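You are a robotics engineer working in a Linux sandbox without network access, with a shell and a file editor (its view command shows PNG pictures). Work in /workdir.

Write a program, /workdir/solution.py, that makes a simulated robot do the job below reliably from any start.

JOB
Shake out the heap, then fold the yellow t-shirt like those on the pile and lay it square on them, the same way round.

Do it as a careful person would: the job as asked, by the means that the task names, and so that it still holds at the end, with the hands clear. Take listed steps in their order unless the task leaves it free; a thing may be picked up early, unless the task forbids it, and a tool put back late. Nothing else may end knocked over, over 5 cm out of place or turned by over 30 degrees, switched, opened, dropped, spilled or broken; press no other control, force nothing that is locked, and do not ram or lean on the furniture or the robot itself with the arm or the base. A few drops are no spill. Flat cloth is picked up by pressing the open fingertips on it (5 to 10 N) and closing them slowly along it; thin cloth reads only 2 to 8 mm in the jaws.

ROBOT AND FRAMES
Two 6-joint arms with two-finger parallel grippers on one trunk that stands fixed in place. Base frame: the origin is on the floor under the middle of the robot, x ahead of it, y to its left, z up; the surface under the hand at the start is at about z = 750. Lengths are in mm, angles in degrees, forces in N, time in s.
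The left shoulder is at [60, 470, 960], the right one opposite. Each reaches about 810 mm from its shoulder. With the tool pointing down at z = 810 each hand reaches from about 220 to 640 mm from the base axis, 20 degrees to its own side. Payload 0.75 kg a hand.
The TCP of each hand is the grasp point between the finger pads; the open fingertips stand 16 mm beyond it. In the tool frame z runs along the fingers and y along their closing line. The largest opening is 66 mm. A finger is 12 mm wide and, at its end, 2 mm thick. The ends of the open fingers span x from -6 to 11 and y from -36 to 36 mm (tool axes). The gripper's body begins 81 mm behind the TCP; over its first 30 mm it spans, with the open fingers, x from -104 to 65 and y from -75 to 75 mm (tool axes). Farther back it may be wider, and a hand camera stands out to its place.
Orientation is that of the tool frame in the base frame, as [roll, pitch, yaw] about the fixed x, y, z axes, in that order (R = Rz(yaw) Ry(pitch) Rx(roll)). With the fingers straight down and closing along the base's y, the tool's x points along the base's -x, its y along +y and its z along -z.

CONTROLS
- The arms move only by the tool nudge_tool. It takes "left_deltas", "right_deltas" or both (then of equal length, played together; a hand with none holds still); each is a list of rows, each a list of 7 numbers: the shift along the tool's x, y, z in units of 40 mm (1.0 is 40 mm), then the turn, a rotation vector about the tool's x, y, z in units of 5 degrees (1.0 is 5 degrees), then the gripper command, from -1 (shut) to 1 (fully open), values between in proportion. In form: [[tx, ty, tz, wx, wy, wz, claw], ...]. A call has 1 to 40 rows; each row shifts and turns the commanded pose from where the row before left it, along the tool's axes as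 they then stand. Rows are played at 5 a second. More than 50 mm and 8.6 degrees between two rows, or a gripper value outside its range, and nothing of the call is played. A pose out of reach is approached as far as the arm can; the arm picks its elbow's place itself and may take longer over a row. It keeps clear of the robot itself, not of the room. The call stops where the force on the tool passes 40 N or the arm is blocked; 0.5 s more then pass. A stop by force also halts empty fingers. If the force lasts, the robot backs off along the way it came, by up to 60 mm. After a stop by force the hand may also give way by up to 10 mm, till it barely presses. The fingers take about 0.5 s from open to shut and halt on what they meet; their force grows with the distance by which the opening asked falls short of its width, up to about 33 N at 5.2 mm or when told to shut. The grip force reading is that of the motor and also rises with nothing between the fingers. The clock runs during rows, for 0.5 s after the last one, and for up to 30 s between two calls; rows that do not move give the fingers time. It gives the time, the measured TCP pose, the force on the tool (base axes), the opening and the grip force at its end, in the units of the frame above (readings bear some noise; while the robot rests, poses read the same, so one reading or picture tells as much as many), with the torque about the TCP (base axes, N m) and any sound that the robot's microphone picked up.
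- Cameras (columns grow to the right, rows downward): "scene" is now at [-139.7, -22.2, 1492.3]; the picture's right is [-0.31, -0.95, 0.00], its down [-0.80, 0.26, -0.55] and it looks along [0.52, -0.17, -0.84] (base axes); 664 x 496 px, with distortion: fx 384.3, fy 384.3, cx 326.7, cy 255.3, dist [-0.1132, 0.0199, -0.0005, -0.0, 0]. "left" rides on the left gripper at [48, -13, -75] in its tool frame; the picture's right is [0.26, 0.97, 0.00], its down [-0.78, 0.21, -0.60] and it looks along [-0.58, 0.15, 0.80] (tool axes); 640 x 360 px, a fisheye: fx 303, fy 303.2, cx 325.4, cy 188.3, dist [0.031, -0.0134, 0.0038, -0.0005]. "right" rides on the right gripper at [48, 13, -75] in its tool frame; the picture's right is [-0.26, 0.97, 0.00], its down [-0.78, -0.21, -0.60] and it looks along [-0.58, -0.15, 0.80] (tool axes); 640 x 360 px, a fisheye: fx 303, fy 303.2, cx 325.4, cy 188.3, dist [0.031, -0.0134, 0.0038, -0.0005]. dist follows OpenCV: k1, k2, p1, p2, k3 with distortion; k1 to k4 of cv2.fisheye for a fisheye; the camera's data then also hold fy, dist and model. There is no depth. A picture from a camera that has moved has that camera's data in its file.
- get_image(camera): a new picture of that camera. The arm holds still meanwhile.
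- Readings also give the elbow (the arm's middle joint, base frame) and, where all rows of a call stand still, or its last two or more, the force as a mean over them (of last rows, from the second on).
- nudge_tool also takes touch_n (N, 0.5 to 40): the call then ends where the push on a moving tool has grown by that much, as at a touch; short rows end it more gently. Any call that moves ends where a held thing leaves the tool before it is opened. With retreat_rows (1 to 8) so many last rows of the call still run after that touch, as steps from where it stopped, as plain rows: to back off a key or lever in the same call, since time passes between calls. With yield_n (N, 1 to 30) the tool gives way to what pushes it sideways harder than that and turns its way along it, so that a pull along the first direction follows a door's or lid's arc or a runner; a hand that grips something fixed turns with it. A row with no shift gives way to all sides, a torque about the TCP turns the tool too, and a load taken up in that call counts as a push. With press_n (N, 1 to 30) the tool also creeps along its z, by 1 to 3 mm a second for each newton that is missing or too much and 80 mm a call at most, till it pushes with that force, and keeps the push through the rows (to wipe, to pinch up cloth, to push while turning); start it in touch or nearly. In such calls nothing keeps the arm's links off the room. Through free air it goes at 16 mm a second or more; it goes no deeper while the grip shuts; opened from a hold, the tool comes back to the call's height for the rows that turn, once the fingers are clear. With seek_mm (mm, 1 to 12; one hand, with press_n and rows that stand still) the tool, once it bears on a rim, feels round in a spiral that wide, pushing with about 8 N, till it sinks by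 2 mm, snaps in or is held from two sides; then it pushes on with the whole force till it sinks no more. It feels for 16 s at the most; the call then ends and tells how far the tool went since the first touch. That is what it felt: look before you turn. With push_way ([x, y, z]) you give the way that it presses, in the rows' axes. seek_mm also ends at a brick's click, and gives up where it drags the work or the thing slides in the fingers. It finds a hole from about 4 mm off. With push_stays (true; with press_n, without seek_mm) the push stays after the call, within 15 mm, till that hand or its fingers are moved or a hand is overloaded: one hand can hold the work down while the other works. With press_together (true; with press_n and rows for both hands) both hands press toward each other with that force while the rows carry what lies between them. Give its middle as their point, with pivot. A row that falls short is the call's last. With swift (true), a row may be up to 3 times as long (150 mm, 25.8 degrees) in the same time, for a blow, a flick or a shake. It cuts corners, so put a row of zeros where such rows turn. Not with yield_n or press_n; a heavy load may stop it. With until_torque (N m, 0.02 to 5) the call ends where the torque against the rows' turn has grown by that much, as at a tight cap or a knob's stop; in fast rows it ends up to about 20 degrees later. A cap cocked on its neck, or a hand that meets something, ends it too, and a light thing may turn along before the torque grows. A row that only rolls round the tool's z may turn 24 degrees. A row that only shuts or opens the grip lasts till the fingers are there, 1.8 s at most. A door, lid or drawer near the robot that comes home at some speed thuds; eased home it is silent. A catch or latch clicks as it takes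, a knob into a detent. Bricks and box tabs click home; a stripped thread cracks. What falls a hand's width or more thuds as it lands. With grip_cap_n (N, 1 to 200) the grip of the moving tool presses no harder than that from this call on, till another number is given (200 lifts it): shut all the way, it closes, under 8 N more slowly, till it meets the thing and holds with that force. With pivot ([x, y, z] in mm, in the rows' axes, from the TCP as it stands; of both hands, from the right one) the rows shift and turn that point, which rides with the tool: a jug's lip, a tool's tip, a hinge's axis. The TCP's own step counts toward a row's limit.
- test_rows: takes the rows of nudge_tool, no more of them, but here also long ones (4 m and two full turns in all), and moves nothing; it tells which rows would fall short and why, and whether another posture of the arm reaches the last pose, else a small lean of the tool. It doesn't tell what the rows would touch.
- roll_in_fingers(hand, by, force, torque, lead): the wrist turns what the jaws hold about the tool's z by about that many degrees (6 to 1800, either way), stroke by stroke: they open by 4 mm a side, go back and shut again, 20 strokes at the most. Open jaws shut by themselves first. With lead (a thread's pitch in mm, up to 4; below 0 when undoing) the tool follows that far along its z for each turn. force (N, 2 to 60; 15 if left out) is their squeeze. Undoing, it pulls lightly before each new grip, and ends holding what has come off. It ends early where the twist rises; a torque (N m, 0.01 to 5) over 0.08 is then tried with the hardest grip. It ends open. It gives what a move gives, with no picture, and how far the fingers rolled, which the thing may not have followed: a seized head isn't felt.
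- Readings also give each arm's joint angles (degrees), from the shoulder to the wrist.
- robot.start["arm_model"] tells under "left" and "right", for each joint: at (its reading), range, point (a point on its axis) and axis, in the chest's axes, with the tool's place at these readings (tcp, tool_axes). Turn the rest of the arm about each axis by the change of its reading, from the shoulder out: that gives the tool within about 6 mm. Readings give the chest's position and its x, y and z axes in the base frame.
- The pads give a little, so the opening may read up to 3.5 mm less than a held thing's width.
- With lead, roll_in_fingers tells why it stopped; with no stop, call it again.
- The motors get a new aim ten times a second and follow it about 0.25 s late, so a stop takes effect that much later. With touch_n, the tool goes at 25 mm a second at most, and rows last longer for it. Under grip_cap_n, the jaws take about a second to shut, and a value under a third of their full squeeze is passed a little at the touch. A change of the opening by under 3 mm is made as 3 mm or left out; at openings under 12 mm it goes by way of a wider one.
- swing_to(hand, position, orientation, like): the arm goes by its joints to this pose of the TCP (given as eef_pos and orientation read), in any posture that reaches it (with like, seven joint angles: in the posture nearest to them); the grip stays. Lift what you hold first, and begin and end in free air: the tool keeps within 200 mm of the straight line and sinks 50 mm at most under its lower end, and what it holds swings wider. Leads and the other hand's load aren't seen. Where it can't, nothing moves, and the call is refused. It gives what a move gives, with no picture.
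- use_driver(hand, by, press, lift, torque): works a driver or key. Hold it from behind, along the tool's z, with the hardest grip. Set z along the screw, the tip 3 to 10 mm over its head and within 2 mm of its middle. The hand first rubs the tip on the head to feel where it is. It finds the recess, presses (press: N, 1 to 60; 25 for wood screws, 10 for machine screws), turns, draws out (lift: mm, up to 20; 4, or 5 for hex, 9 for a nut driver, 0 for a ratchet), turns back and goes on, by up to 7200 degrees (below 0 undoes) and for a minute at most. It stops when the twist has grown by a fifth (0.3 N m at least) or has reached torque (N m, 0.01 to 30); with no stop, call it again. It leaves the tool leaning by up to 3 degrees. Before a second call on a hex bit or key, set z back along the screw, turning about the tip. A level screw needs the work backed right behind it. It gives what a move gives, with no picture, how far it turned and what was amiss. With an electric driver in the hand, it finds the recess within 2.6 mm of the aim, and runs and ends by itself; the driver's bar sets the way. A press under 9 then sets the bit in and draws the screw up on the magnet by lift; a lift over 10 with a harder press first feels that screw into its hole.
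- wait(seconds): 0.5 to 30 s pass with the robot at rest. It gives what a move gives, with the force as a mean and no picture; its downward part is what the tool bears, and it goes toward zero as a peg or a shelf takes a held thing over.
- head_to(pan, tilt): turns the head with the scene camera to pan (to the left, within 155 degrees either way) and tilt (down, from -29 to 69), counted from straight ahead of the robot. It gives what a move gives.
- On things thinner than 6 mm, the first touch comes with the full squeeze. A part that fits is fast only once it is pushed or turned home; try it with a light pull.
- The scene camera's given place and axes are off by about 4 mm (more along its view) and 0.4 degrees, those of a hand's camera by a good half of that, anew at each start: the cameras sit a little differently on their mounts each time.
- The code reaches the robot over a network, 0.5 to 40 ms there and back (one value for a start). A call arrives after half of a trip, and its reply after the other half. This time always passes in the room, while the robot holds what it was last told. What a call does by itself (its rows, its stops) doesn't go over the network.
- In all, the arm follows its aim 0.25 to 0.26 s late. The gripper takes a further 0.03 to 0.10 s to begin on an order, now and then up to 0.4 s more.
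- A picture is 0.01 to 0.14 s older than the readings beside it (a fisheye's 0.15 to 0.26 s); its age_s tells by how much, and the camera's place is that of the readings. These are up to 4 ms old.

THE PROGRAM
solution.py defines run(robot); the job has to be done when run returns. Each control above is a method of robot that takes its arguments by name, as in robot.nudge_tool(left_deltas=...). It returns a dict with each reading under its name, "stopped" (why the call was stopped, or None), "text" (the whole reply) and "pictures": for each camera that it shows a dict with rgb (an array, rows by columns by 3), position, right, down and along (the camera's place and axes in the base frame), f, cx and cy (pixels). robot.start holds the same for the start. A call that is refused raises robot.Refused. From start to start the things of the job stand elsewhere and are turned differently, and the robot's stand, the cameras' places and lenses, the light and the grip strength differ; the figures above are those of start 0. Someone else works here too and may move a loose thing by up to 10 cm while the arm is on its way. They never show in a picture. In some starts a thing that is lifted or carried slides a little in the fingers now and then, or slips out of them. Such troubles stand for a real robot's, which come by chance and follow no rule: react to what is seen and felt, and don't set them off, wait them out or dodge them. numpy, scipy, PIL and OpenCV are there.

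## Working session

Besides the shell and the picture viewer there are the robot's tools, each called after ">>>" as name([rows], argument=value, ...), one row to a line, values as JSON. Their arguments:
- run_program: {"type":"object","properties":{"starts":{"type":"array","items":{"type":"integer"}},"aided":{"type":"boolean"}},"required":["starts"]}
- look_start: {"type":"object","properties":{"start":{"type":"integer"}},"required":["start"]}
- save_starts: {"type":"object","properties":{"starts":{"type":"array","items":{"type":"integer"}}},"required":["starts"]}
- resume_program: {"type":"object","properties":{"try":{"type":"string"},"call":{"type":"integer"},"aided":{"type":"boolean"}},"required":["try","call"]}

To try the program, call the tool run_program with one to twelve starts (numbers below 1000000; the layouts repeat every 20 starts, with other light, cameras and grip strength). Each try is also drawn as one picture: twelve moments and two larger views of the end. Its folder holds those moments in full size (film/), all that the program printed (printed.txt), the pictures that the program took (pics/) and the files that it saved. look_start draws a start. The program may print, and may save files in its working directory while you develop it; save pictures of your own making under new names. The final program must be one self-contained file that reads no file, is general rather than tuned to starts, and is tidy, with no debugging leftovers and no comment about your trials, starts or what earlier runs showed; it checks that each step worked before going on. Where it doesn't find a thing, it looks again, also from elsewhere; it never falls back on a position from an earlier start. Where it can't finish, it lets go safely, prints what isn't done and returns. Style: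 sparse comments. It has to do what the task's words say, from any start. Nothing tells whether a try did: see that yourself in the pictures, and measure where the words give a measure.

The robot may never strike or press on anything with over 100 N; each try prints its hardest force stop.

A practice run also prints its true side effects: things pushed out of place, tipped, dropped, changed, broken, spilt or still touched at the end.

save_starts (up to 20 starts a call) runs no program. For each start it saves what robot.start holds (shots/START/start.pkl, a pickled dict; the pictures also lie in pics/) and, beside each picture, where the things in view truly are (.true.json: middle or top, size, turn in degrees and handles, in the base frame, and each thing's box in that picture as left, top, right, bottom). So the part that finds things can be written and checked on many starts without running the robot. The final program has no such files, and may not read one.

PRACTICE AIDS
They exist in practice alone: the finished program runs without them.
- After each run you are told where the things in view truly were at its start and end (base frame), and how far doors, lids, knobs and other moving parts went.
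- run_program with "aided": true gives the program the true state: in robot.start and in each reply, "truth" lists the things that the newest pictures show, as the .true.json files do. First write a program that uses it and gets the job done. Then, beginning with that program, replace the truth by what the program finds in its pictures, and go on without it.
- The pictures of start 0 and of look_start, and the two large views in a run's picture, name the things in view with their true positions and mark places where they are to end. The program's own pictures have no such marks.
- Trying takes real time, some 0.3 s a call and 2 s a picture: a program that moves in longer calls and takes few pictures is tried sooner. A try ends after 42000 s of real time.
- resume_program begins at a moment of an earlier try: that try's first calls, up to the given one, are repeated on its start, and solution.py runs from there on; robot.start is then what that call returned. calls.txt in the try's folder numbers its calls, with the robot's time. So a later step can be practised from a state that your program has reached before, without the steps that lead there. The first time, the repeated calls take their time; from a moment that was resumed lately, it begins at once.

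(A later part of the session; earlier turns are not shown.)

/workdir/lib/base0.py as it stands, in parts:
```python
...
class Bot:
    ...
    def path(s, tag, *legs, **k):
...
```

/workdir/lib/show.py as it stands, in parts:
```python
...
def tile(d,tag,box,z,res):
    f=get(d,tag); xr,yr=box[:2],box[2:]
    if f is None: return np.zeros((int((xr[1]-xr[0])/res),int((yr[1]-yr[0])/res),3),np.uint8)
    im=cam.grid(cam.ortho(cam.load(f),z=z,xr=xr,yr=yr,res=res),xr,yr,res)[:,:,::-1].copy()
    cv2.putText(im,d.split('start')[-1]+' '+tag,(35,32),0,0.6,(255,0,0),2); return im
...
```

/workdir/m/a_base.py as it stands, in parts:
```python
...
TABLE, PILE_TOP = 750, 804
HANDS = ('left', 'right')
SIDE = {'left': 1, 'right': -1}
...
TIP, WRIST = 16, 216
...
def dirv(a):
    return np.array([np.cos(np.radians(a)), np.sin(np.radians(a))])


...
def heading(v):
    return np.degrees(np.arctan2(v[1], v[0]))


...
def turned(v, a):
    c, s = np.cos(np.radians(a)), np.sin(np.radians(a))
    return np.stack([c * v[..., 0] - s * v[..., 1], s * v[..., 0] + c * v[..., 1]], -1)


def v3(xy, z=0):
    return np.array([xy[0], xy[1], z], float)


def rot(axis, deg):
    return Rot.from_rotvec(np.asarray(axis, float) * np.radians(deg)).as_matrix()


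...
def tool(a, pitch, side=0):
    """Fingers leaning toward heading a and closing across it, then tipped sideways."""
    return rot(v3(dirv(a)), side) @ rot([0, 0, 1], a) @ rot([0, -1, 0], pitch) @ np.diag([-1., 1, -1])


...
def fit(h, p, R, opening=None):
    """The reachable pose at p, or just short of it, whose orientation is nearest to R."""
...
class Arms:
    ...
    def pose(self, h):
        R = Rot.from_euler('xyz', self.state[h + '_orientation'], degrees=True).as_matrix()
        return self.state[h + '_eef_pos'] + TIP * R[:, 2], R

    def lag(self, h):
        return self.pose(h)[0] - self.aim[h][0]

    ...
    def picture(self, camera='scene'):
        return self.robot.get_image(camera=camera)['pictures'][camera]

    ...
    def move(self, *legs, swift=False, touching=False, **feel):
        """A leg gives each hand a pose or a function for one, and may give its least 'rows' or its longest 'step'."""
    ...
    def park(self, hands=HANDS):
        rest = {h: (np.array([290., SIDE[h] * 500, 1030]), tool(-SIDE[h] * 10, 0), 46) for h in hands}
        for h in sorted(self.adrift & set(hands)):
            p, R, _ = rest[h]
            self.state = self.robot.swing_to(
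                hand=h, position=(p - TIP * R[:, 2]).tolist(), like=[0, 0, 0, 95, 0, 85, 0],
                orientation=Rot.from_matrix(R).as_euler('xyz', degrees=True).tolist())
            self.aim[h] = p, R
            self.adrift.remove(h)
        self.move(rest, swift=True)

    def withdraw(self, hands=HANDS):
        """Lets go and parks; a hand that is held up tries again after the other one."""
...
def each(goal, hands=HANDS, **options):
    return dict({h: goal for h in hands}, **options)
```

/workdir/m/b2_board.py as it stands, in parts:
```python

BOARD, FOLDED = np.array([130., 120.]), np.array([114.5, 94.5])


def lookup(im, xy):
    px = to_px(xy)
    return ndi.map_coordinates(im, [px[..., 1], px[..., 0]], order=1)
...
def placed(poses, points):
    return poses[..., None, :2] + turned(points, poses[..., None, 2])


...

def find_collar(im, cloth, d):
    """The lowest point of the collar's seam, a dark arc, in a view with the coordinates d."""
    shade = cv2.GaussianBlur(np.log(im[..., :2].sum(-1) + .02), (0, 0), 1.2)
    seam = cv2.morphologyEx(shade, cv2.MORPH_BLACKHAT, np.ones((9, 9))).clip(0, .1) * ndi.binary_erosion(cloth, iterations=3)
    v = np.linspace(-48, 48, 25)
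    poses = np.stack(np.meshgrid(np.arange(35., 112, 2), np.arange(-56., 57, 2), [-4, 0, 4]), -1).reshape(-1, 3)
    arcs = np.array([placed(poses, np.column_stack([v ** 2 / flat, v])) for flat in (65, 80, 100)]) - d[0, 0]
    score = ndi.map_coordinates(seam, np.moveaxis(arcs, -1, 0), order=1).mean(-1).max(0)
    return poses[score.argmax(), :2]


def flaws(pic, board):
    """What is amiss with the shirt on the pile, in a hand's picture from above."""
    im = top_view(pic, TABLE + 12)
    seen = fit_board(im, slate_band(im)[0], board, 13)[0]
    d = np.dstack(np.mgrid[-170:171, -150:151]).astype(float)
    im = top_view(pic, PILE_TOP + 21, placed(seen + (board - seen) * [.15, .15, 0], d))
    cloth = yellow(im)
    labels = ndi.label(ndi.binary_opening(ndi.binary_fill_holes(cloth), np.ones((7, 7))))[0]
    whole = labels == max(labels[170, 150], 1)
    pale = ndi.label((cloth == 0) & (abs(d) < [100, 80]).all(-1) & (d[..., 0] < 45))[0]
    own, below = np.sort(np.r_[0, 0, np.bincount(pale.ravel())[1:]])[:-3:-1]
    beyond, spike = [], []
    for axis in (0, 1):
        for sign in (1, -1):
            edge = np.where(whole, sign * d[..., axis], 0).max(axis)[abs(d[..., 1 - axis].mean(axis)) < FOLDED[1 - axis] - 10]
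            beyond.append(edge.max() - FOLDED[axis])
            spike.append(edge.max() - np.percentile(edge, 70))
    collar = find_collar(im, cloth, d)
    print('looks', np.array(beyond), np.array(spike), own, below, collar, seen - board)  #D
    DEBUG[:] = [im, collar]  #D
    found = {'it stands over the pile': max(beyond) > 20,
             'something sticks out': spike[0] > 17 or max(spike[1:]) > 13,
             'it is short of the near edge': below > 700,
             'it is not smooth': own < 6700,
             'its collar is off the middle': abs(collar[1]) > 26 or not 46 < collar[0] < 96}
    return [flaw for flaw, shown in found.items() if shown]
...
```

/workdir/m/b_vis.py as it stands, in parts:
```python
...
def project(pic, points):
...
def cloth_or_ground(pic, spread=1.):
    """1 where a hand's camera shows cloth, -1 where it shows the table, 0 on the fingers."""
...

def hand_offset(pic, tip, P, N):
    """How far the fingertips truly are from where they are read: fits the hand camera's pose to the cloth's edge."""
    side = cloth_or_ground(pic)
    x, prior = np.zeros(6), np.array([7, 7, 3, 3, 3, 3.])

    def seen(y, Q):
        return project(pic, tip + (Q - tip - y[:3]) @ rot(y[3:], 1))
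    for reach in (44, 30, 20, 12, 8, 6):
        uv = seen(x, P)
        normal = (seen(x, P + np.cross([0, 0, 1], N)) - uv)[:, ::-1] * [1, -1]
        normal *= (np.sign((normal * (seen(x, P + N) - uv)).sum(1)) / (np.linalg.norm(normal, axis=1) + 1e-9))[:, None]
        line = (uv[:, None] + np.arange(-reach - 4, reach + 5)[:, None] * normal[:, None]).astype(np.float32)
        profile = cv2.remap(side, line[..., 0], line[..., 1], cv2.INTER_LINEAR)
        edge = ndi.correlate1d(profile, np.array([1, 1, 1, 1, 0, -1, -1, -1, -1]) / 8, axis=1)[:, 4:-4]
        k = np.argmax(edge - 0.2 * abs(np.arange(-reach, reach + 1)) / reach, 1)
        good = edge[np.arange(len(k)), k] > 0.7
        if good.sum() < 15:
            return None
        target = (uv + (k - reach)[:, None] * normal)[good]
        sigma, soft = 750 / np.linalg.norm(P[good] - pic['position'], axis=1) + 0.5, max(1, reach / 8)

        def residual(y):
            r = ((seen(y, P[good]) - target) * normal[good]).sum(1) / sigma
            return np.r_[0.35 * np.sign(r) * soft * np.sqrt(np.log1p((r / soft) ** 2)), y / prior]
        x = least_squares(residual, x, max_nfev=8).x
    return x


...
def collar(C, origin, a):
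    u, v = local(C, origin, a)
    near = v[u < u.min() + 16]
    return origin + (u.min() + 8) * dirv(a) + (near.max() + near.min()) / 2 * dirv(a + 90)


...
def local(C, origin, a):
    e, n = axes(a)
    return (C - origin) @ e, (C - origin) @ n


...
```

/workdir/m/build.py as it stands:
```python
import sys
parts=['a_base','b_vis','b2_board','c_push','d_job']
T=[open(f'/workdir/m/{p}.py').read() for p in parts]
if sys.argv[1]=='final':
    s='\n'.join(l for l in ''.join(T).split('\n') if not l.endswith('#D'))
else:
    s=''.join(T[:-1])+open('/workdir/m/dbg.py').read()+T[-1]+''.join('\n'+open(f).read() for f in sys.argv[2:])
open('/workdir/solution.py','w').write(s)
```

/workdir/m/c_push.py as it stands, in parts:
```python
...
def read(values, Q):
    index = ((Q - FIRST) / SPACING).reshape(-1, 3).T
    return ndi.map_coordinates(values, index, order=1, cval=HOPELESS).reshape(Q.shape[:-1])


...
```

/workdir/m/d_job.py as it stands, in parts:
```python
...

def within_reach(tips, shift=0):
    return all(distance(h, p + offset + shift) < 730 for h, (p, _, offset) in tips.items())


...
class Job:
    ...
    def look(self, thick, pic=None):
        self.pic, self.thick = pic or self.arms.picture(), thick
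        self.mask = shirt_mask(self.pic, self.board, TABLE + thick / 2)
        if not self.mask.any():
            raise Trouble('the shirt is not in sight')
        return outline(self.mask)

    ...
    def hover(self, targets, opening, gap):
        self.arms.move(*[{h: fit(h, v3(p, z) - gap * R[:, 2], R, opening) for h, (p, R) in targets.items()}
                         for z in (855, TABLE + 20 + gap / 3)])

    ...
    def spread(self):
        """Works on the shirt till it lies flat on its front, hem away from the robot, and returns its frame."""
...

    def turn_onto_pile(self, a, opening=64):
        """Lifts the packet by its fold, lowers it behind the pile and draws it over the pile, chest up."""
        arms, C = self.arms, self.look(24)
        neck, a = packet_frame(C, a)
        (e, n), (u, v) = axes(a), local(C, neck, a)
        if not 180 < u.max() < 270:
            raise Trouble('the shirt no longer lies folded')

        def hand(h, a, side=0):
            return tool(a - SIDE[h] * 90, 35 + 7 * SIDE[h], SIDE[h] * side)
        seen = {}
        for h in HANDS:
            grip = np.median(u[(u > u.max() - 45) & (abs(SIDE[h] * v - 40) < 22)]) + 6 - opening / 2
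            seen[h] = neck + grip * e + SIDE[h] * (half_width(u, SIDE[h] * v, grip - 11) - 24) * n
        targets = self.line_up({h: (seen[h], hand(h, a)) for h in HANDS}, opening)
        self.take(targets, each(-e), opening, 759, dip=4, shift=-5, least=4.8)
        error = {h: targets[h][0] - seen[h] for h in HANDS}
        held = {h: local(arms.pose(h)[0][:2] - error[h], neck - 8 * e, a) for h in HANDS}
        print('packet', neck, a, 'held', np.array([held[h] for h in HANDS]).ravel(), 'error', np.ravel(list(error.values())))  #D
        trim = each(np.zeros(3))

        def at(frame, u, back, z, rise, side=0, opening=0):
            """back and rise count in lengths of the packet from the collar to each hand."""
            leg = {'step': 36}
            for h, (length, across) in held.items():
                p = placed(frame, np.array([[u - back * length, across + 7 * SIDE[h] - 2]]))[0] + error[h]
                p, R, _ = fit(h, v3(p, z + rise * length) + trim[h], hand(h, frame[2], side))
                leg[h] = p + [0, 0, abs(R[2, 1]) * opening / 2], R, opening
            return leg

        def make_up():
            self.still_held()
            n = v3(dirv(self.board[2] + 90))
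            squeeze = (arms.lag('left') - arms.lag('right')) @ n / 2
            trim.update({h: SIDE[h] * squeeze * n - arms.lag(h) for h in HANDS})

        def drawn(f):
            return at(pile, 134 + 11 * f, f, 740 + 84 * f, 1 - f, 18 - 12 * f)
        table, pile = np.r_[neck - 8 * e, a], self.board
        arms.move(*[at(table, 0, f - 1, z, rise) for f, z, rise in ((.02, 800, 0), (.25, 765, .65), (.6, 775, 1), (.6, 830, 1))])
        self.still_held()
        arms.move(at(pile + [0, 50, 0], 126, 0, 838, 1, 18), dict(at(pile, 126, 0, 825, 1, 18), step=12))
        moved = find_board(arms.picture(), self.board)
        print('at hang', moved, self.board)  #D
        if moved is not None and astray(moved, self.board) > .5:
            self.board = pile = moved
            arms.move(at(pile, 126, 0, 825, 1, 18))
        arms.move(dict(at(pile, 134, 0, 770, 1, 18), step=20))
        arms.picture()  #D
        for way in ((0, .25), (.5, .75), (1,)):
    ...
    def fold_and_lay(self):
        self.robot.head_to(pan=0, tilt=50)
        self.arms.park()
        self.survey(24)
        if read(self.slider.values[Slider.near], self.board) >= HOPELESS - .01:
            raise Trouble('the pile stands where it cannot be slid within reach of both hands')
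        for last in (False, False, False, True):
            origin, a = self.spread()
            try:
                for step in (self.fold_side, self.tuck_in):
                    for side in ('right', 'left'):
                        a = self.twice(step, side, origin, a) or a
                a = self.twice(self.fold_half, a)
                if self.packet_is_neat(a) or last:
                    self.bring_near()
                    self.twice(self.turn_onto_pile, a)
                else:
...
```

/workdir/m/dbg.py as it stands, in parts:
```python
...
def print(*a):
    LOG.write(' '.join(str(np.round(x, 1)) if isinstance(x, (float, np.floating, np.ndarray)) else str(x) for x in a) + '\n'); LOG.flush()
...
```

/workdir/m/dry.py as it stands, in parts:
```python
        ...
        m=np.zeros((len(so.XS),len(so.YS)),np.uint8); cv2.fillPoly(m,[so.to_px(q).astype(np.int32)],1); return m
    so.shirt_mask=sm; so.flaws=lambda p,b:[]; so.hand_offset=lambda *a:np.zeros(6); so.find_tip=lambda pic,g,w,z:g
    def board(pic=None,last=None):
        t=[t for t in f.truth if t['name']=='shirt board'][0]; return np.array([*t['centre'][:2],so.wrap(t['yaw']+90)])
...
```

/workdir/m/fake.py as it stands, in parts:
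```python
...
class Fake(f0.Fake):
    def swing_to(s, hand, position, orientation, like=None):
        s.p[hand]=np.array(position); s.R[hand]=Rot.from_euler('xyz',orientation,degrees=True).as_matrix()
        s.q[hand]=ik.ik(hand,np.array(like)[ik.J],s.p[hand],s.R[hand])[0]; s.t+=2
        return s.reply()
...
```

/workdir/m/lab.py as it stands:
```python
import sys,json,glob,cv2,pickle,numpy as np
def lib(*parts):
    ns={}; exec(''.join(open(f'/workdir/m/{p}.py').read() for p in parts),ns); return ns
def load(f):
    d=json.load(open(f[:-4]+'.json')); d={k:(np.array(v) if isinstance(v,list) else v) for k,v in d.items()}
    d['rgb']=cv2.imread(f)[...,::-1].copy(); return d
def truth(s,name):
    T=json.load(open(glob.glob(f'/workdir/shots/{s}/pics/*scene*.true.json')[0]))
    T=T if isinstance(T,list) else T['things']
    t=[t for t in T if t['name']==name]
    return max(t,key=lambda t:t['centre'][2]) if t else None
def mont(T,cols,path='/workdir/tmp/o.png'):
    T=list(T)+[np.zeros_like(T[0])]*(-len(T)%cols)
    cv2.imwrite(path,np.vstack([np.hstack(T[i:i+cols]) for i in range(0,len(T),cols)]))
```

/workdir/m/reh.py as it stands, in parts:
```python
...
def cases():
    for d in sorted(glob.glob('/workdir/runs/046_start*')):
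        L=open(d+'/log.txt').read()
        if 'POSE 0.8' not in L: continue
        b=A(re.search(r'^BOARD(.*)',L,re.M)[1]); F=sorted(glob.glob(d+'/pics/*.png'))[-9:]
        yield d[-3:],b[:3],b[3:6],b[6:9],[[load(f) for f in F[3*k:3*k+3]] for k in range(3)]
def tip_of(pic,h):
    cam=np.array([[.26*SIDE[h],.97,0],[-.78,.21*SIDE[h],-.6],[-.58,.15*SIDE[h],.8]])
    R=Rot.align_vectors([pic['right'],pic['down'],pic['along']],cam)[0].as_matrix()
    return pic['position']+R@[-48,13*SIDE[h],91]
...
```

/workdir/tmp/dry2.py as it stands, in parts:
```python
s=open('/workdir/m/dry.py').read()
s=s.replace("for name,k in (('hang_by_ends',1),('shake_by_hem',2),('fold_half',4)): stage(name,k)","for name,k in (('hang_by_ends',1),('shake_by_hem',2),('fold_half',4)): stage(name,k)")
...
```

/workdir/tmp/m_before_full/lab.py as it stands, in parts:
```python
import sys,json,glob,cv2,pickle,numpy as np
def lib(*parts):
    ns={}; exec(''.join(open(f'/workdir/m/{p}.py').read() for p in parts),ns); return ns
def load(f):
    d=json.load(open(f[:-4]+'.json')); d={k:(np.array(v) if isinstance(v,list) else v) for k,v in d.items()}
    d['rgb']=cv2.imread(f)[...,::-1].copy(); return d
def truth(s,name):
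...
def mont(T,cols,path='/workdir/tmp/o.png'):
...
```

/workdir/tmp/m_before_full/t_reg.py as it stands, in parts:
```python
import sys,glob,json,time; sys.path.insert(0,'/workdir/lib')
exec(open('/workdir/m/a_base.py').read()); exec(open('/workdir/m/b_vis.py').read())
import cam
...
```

View /workdir/tmp/o.png

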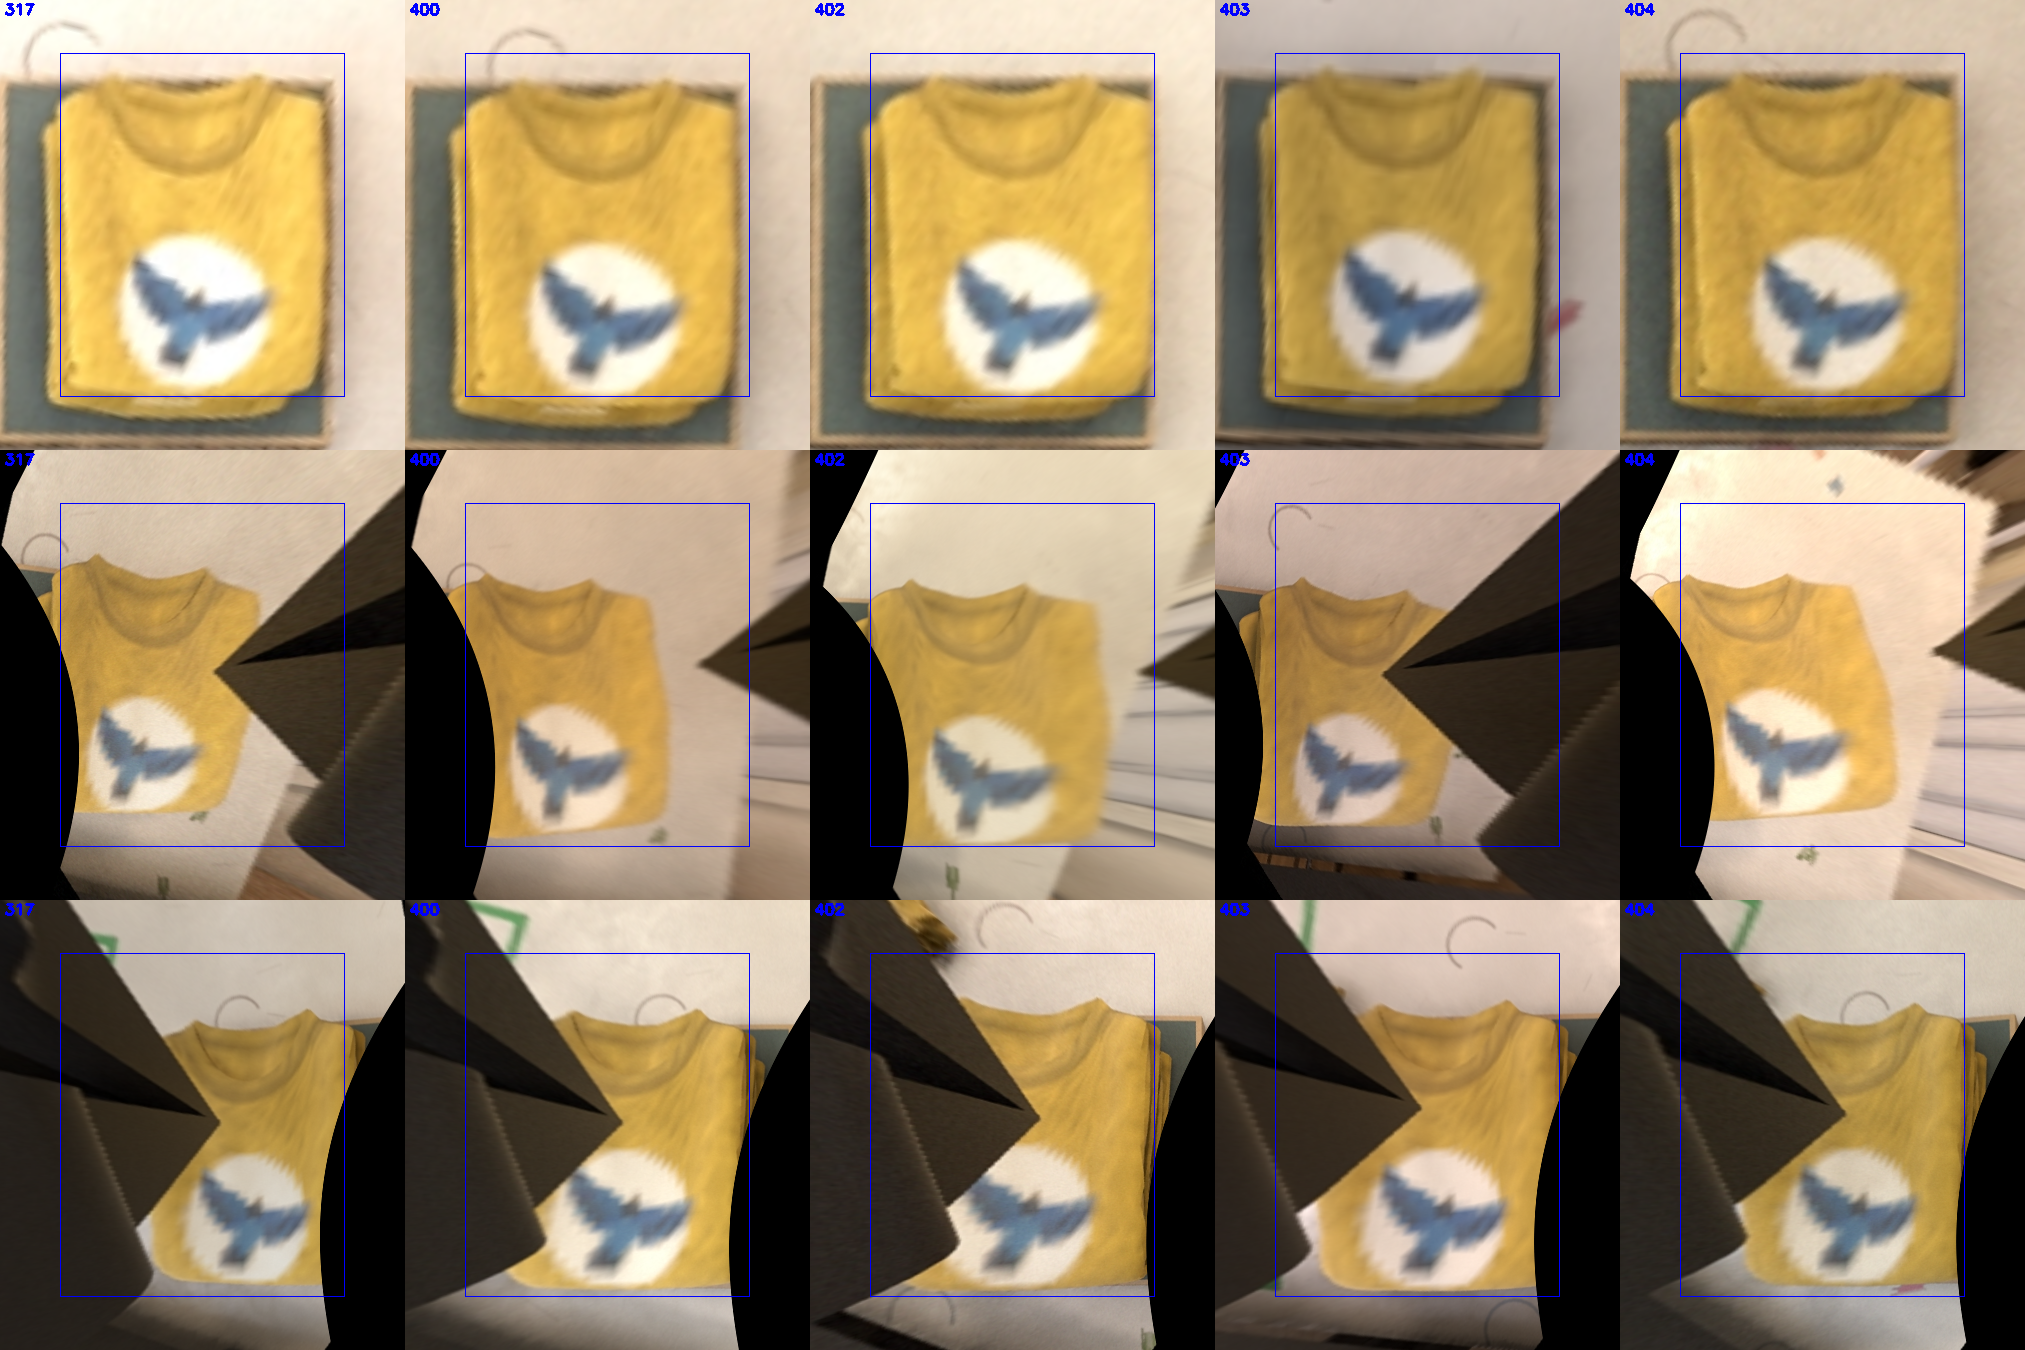

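```bash
cd /workdir; cat > m/ba.py <<'E'
import sys; sys.path.insert(0,'/workdir/m')
from reh import *
from scipy.sparse import lil_matrix
RIM=np.array([(-90,92,795),(-108,80,797),(-112,0,797),(-108,-80,797),(-90,-92,795),(0,-94,793),(92,-90,785),(106,-58,783),(114,-50,783),(103,-20,783),(103,20,783),(114,50,783),(106,58,783),(92,90,785),(0,94,793)],float)
MOT=np.array([-56,0,799,52,52,0.])
def model(rim,mot):
    a,b=rim,np.roll(rim,-1,0); P=[];N=[]
    for k,(p,q) in enumerate(zip(a,b)):
        m=[3,10,10,3,9,9,4,1,4,5,4,1,4,9,9][k]; t=(np.arange(m)[:,None]+.5)/m; P.append(p+t*(q-p)); d=(q-p)[:2]; N.append(np.tile([d[1],-d[0],0]/np.linalg.norm(d),(m,1)))
    w=dirv(np.arange(-130,131,8.)).T
    P.append(np.column_stack([mot[:2]+w*mot[3:5],mot[2]+mot[5]*w[:,0]])); N.append(np.column_stack([-w,0*w[:,0]]))
    return np.vstack(P),np.vstack(N),np.r_[np.zeros(sum(len(p) for p in P[:-1])),np.ones(len(w))]>0
def world(pose,P): return np.column_stack([placed(pose,P[:,:2]),P[:,2]])
V=[]
for s,est,true,pile,PP in cases():
    f=sorted(glob.glob(f'/workdir/runs/046_start{s}/pics/*scene.png'))[-4]; sc=load(f)
    V.append(dict(s=s,h='scene',k=0,pic=sc,tip=sc['position'],pile=pile,prior=np.array([4,4,4,.4,.4,.4])))
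    for k in (1,2):
        for j,h in enumerate(HANDS): V.append(dict(s=s,h=h,k=k,pic=PP[k][j],tip=tip_of(PP[k][j],h),pile=pile,prior=np.array([12,12,12,4,4,4.]),est=est))
for v in V: v['side']=cloth_or_ground(v['pic']) if v['h']!='scene' else np.where(v['pic']['rgb'][...,2]<.6*v['pic']['rgb'][...,0],1,-1).astype(np.float32); v['x']=np.zeros(6)
def seen(v,y,Q): return project(v['pic'],v['tip']+(Q-v['tip']-y[:3])@rot(y[3:],1))
def match(v,P,N,ism,reach):
    P=world(v['pile'],P); N=np.column_stack([turned(N[:,:2],v['pile'][2]),N[:,2]]); x=v['x']; uv=seen(v,x,P)
    nm=(seen(v,x,P+np.cross([0,0,1],N))-uv)[:,::-1]*[1,-1]; nm*=(np.sign((nm*(seen(v,x,P+N)-uv)).sum(1))/(np.linalg.norm(nm,axis=1)+1e-9))[:,None]
    if v['h']=='scene': reach=min(reach,4)
    line=(uv[:,None]+np.arange(-reach-4,reach+5)[:,None]*nm[:,None]).astype(np.float32)
    edge=ndi.correlate1d(cv2.remap(v['side'],line[...,0],line[...,1],cv2.INTER_LINEAR),np.array([1,1,1,1,0,-1,-1,-1,-1])/8,axis=1)[:,4:-4]
    k=np.argmax(edge-.2*abs(np.arange(-reach,reach+1))/reach,1)
    away=((P-v['pic']['position'])*N).sum(1)>0
    v['good']=(edge[np.arange(len(k)),k]>.7)&(away|ism); v['t']=uv+(k-reach)[:,None]*nm; v['n']=nm
    v['sig']=750/np.linalg.norm(P-v['pic']['position'],axis=1)*.5+.5 if v['h']!='scene' else np.full(len(P),.6)
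m0=np.r_[RIM.ravel(),MOT]; m=m0.copy(); M=len(m)
def unpack(m): return model(m[:-6].reshape(-1,3),m[-6:])
for it,reach in enumerate((40,30,20,14,10,8,8,8)):
    P,N,ism=unpack(m)
    for v in V: match(v,P,N,ism,reach)
    soft=max(1,reach/8)
    def res(z):
        P=unpack(z[:M])[0]; R=[(z[:M]-m0)/(5 if it>1 else .5)]
        for i,v in enumerate(V):
            y=z[M+6*i:M+6*i+6]; g=v['good']; r=((seen(v,y,world(v['pile'],P[g]))-v['t'][g])*v['n'][g]).sum(1)/v['sig'][g]
            R+=[.5*np.sign(r)*soft*np.sqrt(np.log1p((r/soft)**2)),y/v['prior']]
        return np.concatenate(R)
    z=np.r_[m,np.concatenate([v['x'] for v in V])]; S=lil_matrix((len(res(z)),len(z)),dtype=int); S[:,:M]=1; o=M
    for i,v in enumerate(V): c=v['good'].sum()+6; S[o:o+c,M+6*i:M+6*i+6]=1; o+=c
    r=least_squares(res,z,jac_sparsity=S,max_nfev=12,x_scale='jac'); m=r.x[:M]
    for i,v in enumerate(V): v['x']=r.x[M+6*i:M+6*i+6]
    print(reach,round(r.cost),sum(v['good'].sum() for v in V))
print(m[:-6].reshape(-1,3).round().astype(int).tolist(),m[-6:].round(1))
for v in V: print(v['s'],v['h'],v['k'],v['good'].sum(),np.r_[turned(v['x'][:2],-v['pile'][2]),v['x'][2:]].round(1))
P=unpack(m)[0]; T=[]
for v in [v for v in V if v['h']!='scene'][:16]:
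    o=np.ascontiguousarray(v['pic']['rgb'][...,::-1])
    for q,g in zip(seen(v,v['x'],world(v['pile'],P)),v['good']): cv2.circle(o,tuple(q.round().astype(int).tolist()),2,(0,0,255) if g else (255,0,0),-1)
    T.append(cv2.resize(o[:260],None,fx=.78,fy=.78,interpolation=cv2.INTER_AREA))
mont(T,4); pickle.dump((m,[(v['s'],v['h'],v['k'],v['x'],v['pile'],v.get('est')) for v in V]),open('/workdir/tmp/ba.pkl','wb'))
E
time python3 m/ba.py
```

```text
40 1215 3223
30 407 3249
20 198 3240
14 164 3230
10 138 3205
8 127 3207
8 127 3207
8 127 3212
[[-93, 87, 791], [-106, 76, 791], [-110, 0, 794], [-107, -84, 791], [-90, -89, 796], [0, -91, 796], [88, -91, 791], [102, -57, 785], [111, -51, 786], [101, -16, 782], [100, 20, 784], [110, 52, 784], [103, 58, 786], [88, 91, 789], [1, 93, 791]] [-57.6  -0.  795.5  52.6  52.6  -3.8]
317 scene 0 77 [-1.  -0.9 -0.7 -0.1  0.3 -0.1]
317 left 1 63 [ 3.6  0.5  4.  -4.   3.   2.8]
317 right 1 67 [ 7.8  2.2  4.6  3.4  2.  -1.2]
317 left 2 79 [ 7.   1.1  8.  -4.1  3.   3.2]
317 right 2 70 [10.7  2.7  5.1  3.6  1.8 -1.3]
400 scene 0 77 [ 0.6 -0.1 -0.9  0.   0.1  0. ]
400 left 1 59 [11.2 -1.7  3.7 -2.6 -1.5 -1.1]
400 right 1 71 [ 5.4 -6.7  3.6  0.1 -0.9 -0.5]
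400 left 2 88 [12.5  3.6  3.7 -3.5 -1.6 -1.2]
400 right 2 66 [ 5.7 -6.7  3.3  0.2 -1.1 -0.6]
402 scene 0 76 [ 0.6  1.5 -1.9  0.3  0.3  0.1]
402 left 1 70 [15.   9.6 -7.2 -0.4 -0.1  0.9]
402 right 1 74 [ 3.1 -3.7 -1.2 -1.1 -0.8 -1.2]
402 left 2 86 [20.   7.5  1.2 -1.  -0.1  1.2]
402 right 2 61 [ 4.  -5.1 -0.6 -0.7 -0.8 -1.1]
403 scene 0 77 [-2.2 -1.8 -0.9 -0.2  0.3 -0.2]
403 left 1 78 [19.   1.2  5.1 -4.5  2.3  4.6]
403 right 1 72 [ 8.4 -2.8 -0.   0.6  0.4 -1.3]
403 left 2 75 [19.  -1.4  6.8 -3.   2.5  3.9]
403 right 2 73 [ 7.6 -2.3 -0.5  0.5  0.1 -1.2]
404 scene 0 76 [-0.1  1.9 -1.2  0.1  0.2  0.1]
404 left 1 55 [12.  -3.2  5.9  0.8 -3.  -1.1]
404 right 1 79 [ 6.4 -3.2  3.   1.7  1.1 -2.1]
404 left 2 87 [-1.6  0.7  4.8 -0.1 -2.7 -2.1]
404 right 2 73 [ 4.2 -3.6  1.6  1.9  0.7 -2.2]
405 scene 0 76 [-3.1  0.1 -0.1 -0.2  0.3 -0.3]
405 left 1 55 [ 7.1 14.7  9.4 -2.8 -2.1  0.3]
405 right 1 72 [-1.9 -4.   0.5 -2.  -1.6  0.5]
405 left 2 75 [ 1.  12.2  3.5  0.5 -2.1  0.9]
405 right 2 52 [-2.2 -4.1  0.1 -1.8 -1.2  0.6]
406 scene 0 77 [-1.5  0.6 -1.5  0.1  0.4 -0.1]
406 left 1 53 [-8.6  2.8  2.9 -2.3 -1.5 -0.5]
406 right 1 72 [ 3.7  2.7  0.   2.   0.9 -1.9]
406 left 2 72 [ 0.4  0.9 11.9 -3.5 -2.   0.5]
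406 right 2 61 [10.7  4.   4.9  2.5  0.4 -2. ]
409 scene 0 77 [-1.6 -0.2 -0.7 -0.   0.3 -0.1]
409 left 1 68 [-1.  -1.2 -2.8  0.3 -3.3 -2. ]
409 right 1 75 [ 4.6 -5.6  2.8  0.6  1.  -4.7]
409 left 2 83 [12.7  0.3  2.7  0.1 -3.2 -1.4]
409 right 2 63 [ 7.4 -4.7  4.3  0.4  0.4 -4.6]
412 scene 0 76 [-1.3 -0.3  1.  -0.1 -0.  -0.2]
412 left 1 56 [-3.7 -0.7 -9.6  5.1 -5.9 -2.5]
412 right 1 72 [ 0.2 -2.3 -0.5 -0.6  1.6  2.6]
412 left 2 83 [ 3.4 -3.1 -9.   6.2 -6.9 -2. ]
412 right 2 65 [ 4.1 -1.2  1.5 -0.2  1.4  3.1]
real	0m14.653s
user	0m14.760s
sys	0m0.112s
```

View /workdir/tmp/o.png

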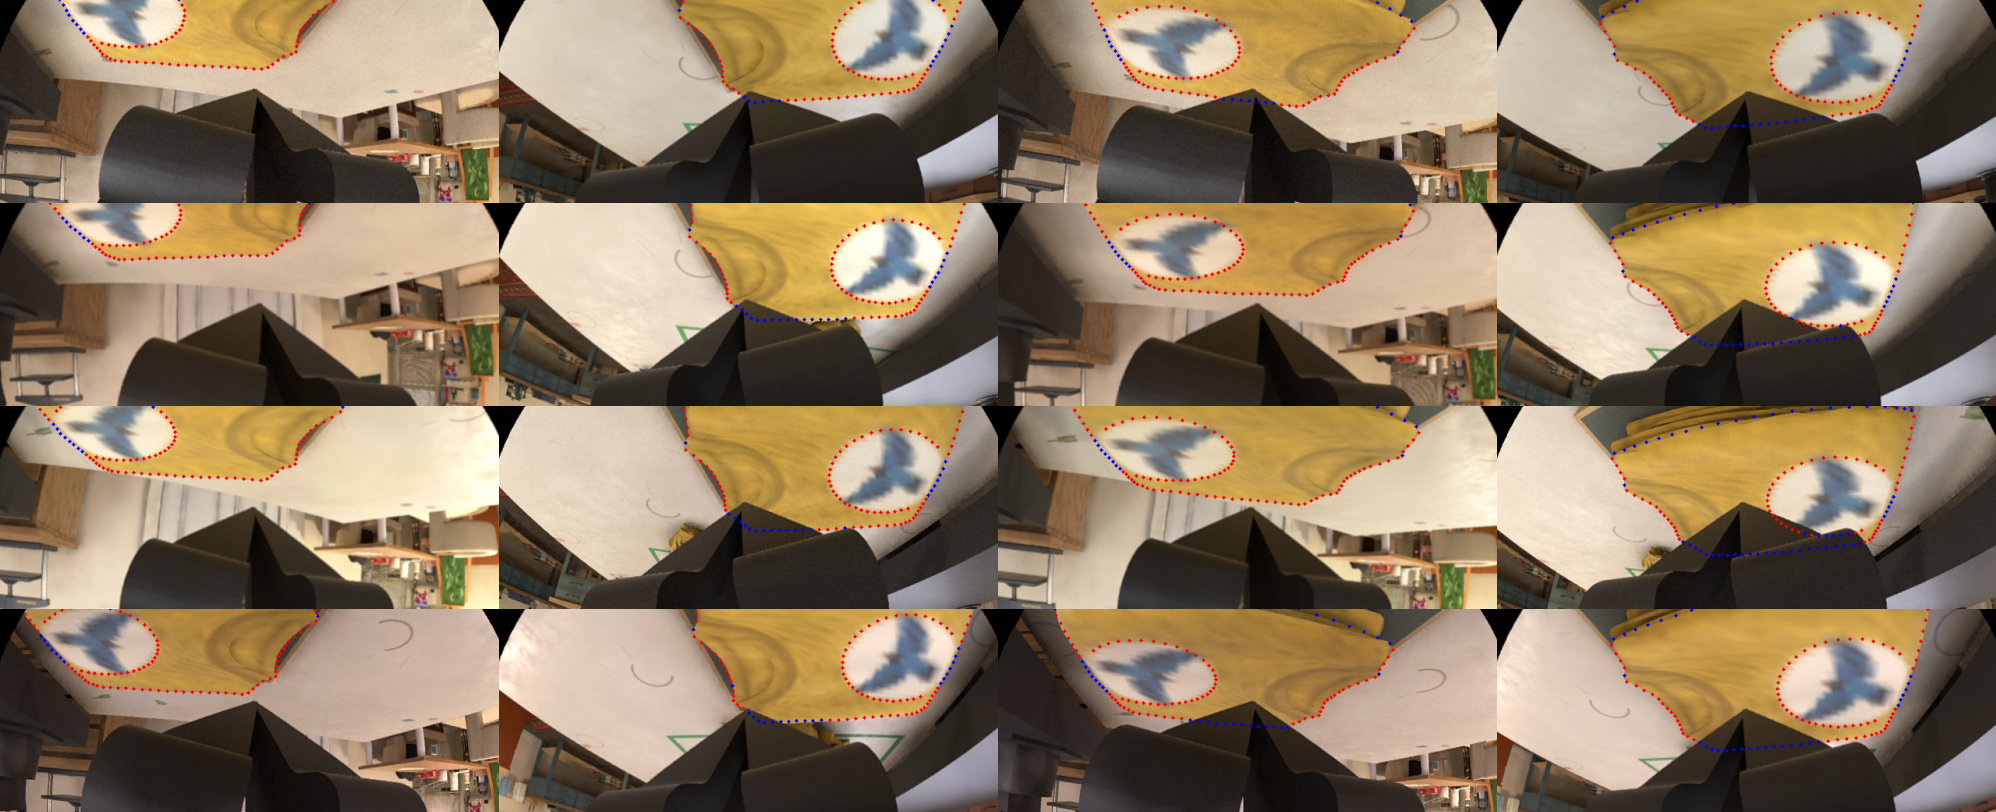

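```bash
cd /workdir; python3 - <<'E'
def edit(p,*pairs):
    s=open(p).read()
    for a,b in pairs:
        assert s.count(a)==1,(p,a)
        s=s.replace(a,b)
    open(p,'w').write(s)
edit('m/b_vis.py',
("def hand_offset(pic, tip, P, N):","def hand_offset(pic, tip, P, N, prior=(7, 7, 3, 3, 3, 3)):"),
("""    side = cloth_or_ground(pic)
    x, prior = np.zeros(6), np.array([7, 7, 3, 3, 3, 3.])
""","""    side, x = cloth_or_ground(pic), np.zeros(6)
"""))
edit('m/b2_board.py',
("""np.array([114.5, 94.5])
""","""np.array([114.5, 94.5])
PILE_OUTLINE = np.array([(-93, 87, 791), (-106, 76, 791), (-110, 0, 794), (-107, -84, 791), (-90, -89, 796),
                         (88, -91, 793), (102, -57, 785), (111, -51, 786), (101, -16, 782), (100, 20, 784),
                         (110, 52, 784), (103, 58, 786), (88, 91, 790)], float)
"""),
("def find_collar(",'''def pile_edges(board, eye):
    """The rim of the pile's print and the part of its outline that faces away from eye, with normals off the cloth."""
    ways = dirv(np.arange(-130, 131, 8)).T
    P, N = [np.column_stack([[-58, 0] + 52.5 * ways, 795.5 - 4 * ways[:, 0]])], [-ways]
    for p, q in zip(PILE_OUTLINE, np.roll(PILE_OUTLINE, -1, 0)):
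        normal, count = dirv(heading(q - p) - 90), int(np.linalg.norm(q - p) / 9) + 1
        if normal @ (p[:2] - local(eye[:2], board[:2], board[2])) > 0:
            P.append(p + (np.arange(count)[:, None] + .5) / count * (q - p))
            N.append(np.tile(normal, (count, 1)))
    P, N = np.vstack(P), turned(np.vstack(N), board[2])
    return np.column_stack([placed(board, P[:, :2]), P[:, 2]]), np.column_stack([N, 0 * P[:, 2]])


def find_collar('''),
("max(beyond) > 20","max(beyond) > 23"),("max(spike[1:]) > 13","max(spike[1:]) > 15"),("below > 700","below > 1200"),("abs(collar[1]) > 26","abs(collar[1]) > 28"))
edit('m/a_base.py',
("""            self.state = self.robot.swing_to(
                hand=h, position=(p - TIP * R[:, 2]).tolist(), like=[0, 0, 0, 95, 0, 85, 0],
                orientation=Rot.from_matrix(R).as_euler('xyz', degrees=True).tolist())
            self.aim[h] = p, R
""","""            try:
                self.state = self.robot.swing_to(
                    hand=h, position=(p - TIP * R[:, 2]).tolist(), like=[0, 0, 0, 95, 0, 85, 0],
                    orientation=Rot.from_matrix(R).as_euler('xyz', degrees=True).tolist())
            except self.robot.Refused:
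                continue
            self.aim[h] = p, R
"""))
edit('m/d_job.py',
("""def within_reach(""",'''def at_packet(h, a, side=0):
    """The orientation in which a hand holds the fold of a packet with heading a."""
    return tool(a - SIDE[h] * 90, 35 + 7 * SIDE[h], SIDE[h] * side)


def within_reach('''),
("""for z in (855, TABLE + 20 + gap / 3)])""","""for z in (855, TABLE + 20 + gap / 3)], {})"""),
("""    def turn_onto_pile(self, a, opening=64):
        \"\"\"Lifts the packet by its fold, lowers it behind the pile and draws it over the pile, chest up.\"\"\"
        arms, C = self.arms, self.look(24)
""",'''    def errors_over_pile(self):
        """Holds the empty hands over the pile and finds with their cameras what to add to their aims there."""
        arms, errors = self.arms, {}

        def at(u, z):
            return {h: fit(h, v3(placed(self.board, np.array([[u, 67. * SIDE[h]]]))[0], z),
                           at_packet(h, self.board[2], 10), 0) for h in HANDS}
        arms.move({h: fit(h, (365, 70 * SIDE[h], 1000), at_packet(h, 0), 0) for h in HANDS}, at(60, 940), swift=True)
        arms.move(dict(at(-10, 862), step=24), {'rows': 4})
        for h in HANDS:
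            pic = arms.picture(h)
            off = hand_offset(pic, arms.pose(h)[0], *pile_edges(self.board, pic['position']), (18, 18, 18, 6, 6, 6))
            print('over pile', h, None if off is None else np.r_[turned(off[:2], -self.board[2]), off[2:]])  #D
            errors[h] = np.zeros(3) if off is None or abs(off[:3]).max() > 35 else [0, 0, 2] - off[:3]
        arms.move(at(40, 940))
        arms.park()
        return errors

    def turn_onto_pile(self, a, opening=64):
        """Lifts the packet by its fold, lowers it behind the pile and draws it over the pile, chest up."""
        over_pile = self.errors_over_pile()
        arms, C = self.arms, self.look(24)
'''),
("""
        def hand(h, a, side=0):
            return tool(a - SIDE[h] * 90, 35 + 7 * SIDE[h], SIDE[h] * side)
""",""),
("(seen[h], hand(h, a))","(seen[h], at_packet(h, a))"),
("trim = each(np.zeros(3))","trim = {h: v3(error[h]) for h in HANDS}"),
("across + 7 * SIDE[h] - 2]]))[0] + error[h]","across + 7 * SIDE[h]]]))[0]"),
("hand(h, frame[2], side))","at_packet(h, frame[2], side))"),
("trim.update({h: SIDE[h] * squeeze * n - arms.lag(h) for h in HANDS})","trim.update({h: over_pile[h] + SIDE[h] * squeeze * n - arms.lag(h) for h in HANDS})"),
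("""        arms.move(at(pile + [0, 50, 0]""","""        trim.update(over_pile)
        arms.move(at(pile + [0, 50, 0]"""),
)
edit('m/dry.py',("so.hand_offset=lambda *a:np.zeros(6)","so.hand_offset=lambda *a:np.zeros(6); so.pile_edges=lambda *a:(0,0)"))
E
cat > tmp/a.py <<'E'
import sys; sys.path.insert(0,'/workdir/m')
from reh import *
m,B=pickle.load(open('/workdir/tmp/ba.pkl','rb')); B={(s,h,k):x for s,h,k,x,_,_ in B}; D={h:[] for h in HANDS}
for s,est,true,pile,P in cases():
    for k in (1,2):
        for j,h in enumerate(HANDS):
            pic=P[k][j]; r=[]
            for e in ([0,0,0],[12,0,0],[0,-12,1],[-10,10,-1]):
                b=est+e; tip=tip_of(pic,h)
                x=hand_offset(pic,tip,*pile_edges(b,pic['position']),(18,18,18,6,6,6))
                q=tip+x[:3]; t=tip+B[s,h,k][:3]
                r.append(np.r_[np.array(local(q[:2],b[:2],b[2]))-local(t[:2],pile[:2],pile[2]),q[2]-t[2]])
            print(s,h,k,np.round(r).astype(int).tolist()); D[h]+=r
for h in HANDS: print(h,np.mean(D[h],0).round(1),np.std(D[h],0).round(1))
E
python3 tmp/a.py; python3 m/build.py dev; python3 m/dry.py 2 8 12 13 15 | grep -v "platform\|stroke"
```

```text
317 left 1 [[-2, -1, 1], [-4, 0, 2], [-1, 1, 1], [-1, -4, 1]]
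317 right 1 [[-1, 1, 1], [-2, 1, 1], [0, 1, 1], [0, 0, 1]]
317 left 2 [[-1, -1, 0], [-2, 0, 0], [-1, 0, 0], [-1, -1, 0]]
317 right 2 [[-1, 0, 1], [-2, 0, 1], [-1, 1, 1], [-1, 0, 1]]
400 left 1 [[-2, 1, 1], [-5, 1, 2], [-1, 3, 1], [-2, -2, 2]]
400 right 1 [[0, 1, 1], [-1, 1, 1], [1, 2, 0], [1, 1, 0]]
400 left 2 [[-1, -1, 0], [-2, 0, 0], [-1, 1, 0], [-1, -2, 0]]
400 right 2 [[0, 0, 1], [-1, 0, 0], [0, 1, 1], [1, 0, 1]]
402 left 1 [[-2, 1, 1], [-2, 2, 1], [-1, 2, 1], [-1, -1, 1]]
402 right 1 [[1, 2, 0], [0, 1, 1], [2, 3, 0], [1, 1, 0]]
402 left 2 [[-1, 0, 0], [-2, 1, 0], [-1, 1, 0], [-1, -1, 0]]
402 right 2 [[1, 0, 0], [-1, 1, 0], [1, 1, 1], [1, 0, 1]]
403 left 1 [[-2, -1, 1], [-3, 0, 1], [-1, 0, 1], [-1, -3, 1]]
403 right 1 [[-1, 0, 1], [-3, -1, 1], [-1, 1, 0], [0, 0, 0]]
403 left 2 [[-2, 0, 0], [-3, 0, 0], [-2, 0, 0], [-1, -1, 0]]
403 right 2 [[-1, 0, 1], [-1, 0, 1], [-1, 1, 0], [0, 0, 1]]
404 left 1 [[-2, 3, 0], [-3, 6, 0], [0, 6, -1], [-1, 0, 0]]
404 right 1 [[1, 2, 1], [0, 2, 1], [1, 3, 1], [1, 1, 1]]
404 left 2 [[0, 0, 0], [-1, 0, 0], [0, 1, 0], [-1, -1, 0]]
404 right 2 [[0, 1, 1], [-1, 1, 1], [0, 1, 1], [0, 0, 1]]
405 left 1 [[-3, -2, 2], [-6, -1, 2], [-1, 0, 1], [-3, -6, 2]]
405 right 1 [[-1, 0, 0], [-2, 0, 1], [0, 1, 0], [-1, -1, 0]]
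405 left 2 [[-1, -1, 0], [-3, 0, 0], [-1, 1, 0], [-1, -5, -1]]
405 right 2 [[-1, 0, 0], [-2, 0, 0], [-1, 1, 0], [0, 0, 1]]
406 left 1 [[-2, 1, 2], [-5, 2, 2], [1, 3, 0], [-1, -2, 2]]
406 right 1 [[-1, 1, 1], [-2, 1, 1], [0, 2, 1], [0, 0, 1]]
406 left 2 [[-2, 0, 0], [-3, 2, 0], [-1, 2, 0], [-1, -1, 0]]
406 right 2 [[-1, 0, 1], [-1, 0, 1], [-1, 1, 1], [0, 0, 1]]
409 left 1 [[-1, 1, 1], [-2, 1, 1], [-1, 2, 0], [-1, -1, 1]]
409 right 1 [[0, 1, 1], [-1, 1, 1], [0, 2, 1], [0, 0, 1]]
409 left 2 [[-1, 0, 0], [-2, 0, 0], [-1, 1, 0], [-1, -1, 0]]
409 right 2 [[-1, 0, 0], [-2, 0, 0], [0, 0, 0], [0, 0, 0]]
412 left 1 [[-1, 0, 1], [-3, 2, 0], [1, 2, 0], [-1, -3, 1]]
412 right 1 [[-1, 0, 0], [-1, 0, 1], [0, 0, 1], [0, -1, 0]]
412 left 2 [[-1, 0, 0], [-2, 0, 0], [0, 1, 0], [-1, -2, 0]]
412 right 2 [[-1, 0, 0], [-2, 0, 0], [-1, 0, 0], [-1, -1, 0]]
left [-1.6  0.1  0.5] [1.1 2.  0.7]
right [-0.4  0.5  0.6] [0.9 0.7 0.2]
2 time 246 cpu 3 []
8 time 226 cpu 3 []
12 time 223 cpu 3 []
    ['fold_half:1211', 'g:31', 'twice:1025'] {'hands': (-45, 1)}
13 time 222 cpu 3 ['SHORT left 6 [ 330.5 -262.5  826. ]', 'SHORT left 9 [ 295.5 -283.8  838. ]']
    ['fold_half:1210', 'g:31', 'twice:1025'] {'hands': (-43, 2)}
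    ['fold_half:1211', 'g:31', 'twice:1025'] {'hands': (-43, 1)}
15 time 215 cpu 3 ['SHORT left 3 [ 379.9 -238.2  826. ]', 'SHORT left 6 [ 356.2 -253.1  826. ]', 'SHORT left 9 [ 321.5 -275.   838. ]']
```

```bash
cd /workdir; python3 - <<'E'
p='m/d_job.py'; s=open(p).read()
a="            origin, a = self.spread()\n"
assert s.count(a)==1
s=s.replace(a,"            last = last or V.get('once')  #D\n"+a); open(p,'w').write(s)
E
sed -i "s/^V = {};/V = {'once': 1};/" m/dbg.py; python3 m/build.py dev; python3 m/dry.py 8 | tail -1
```

```text
8 time 223 cpu 3 []
```

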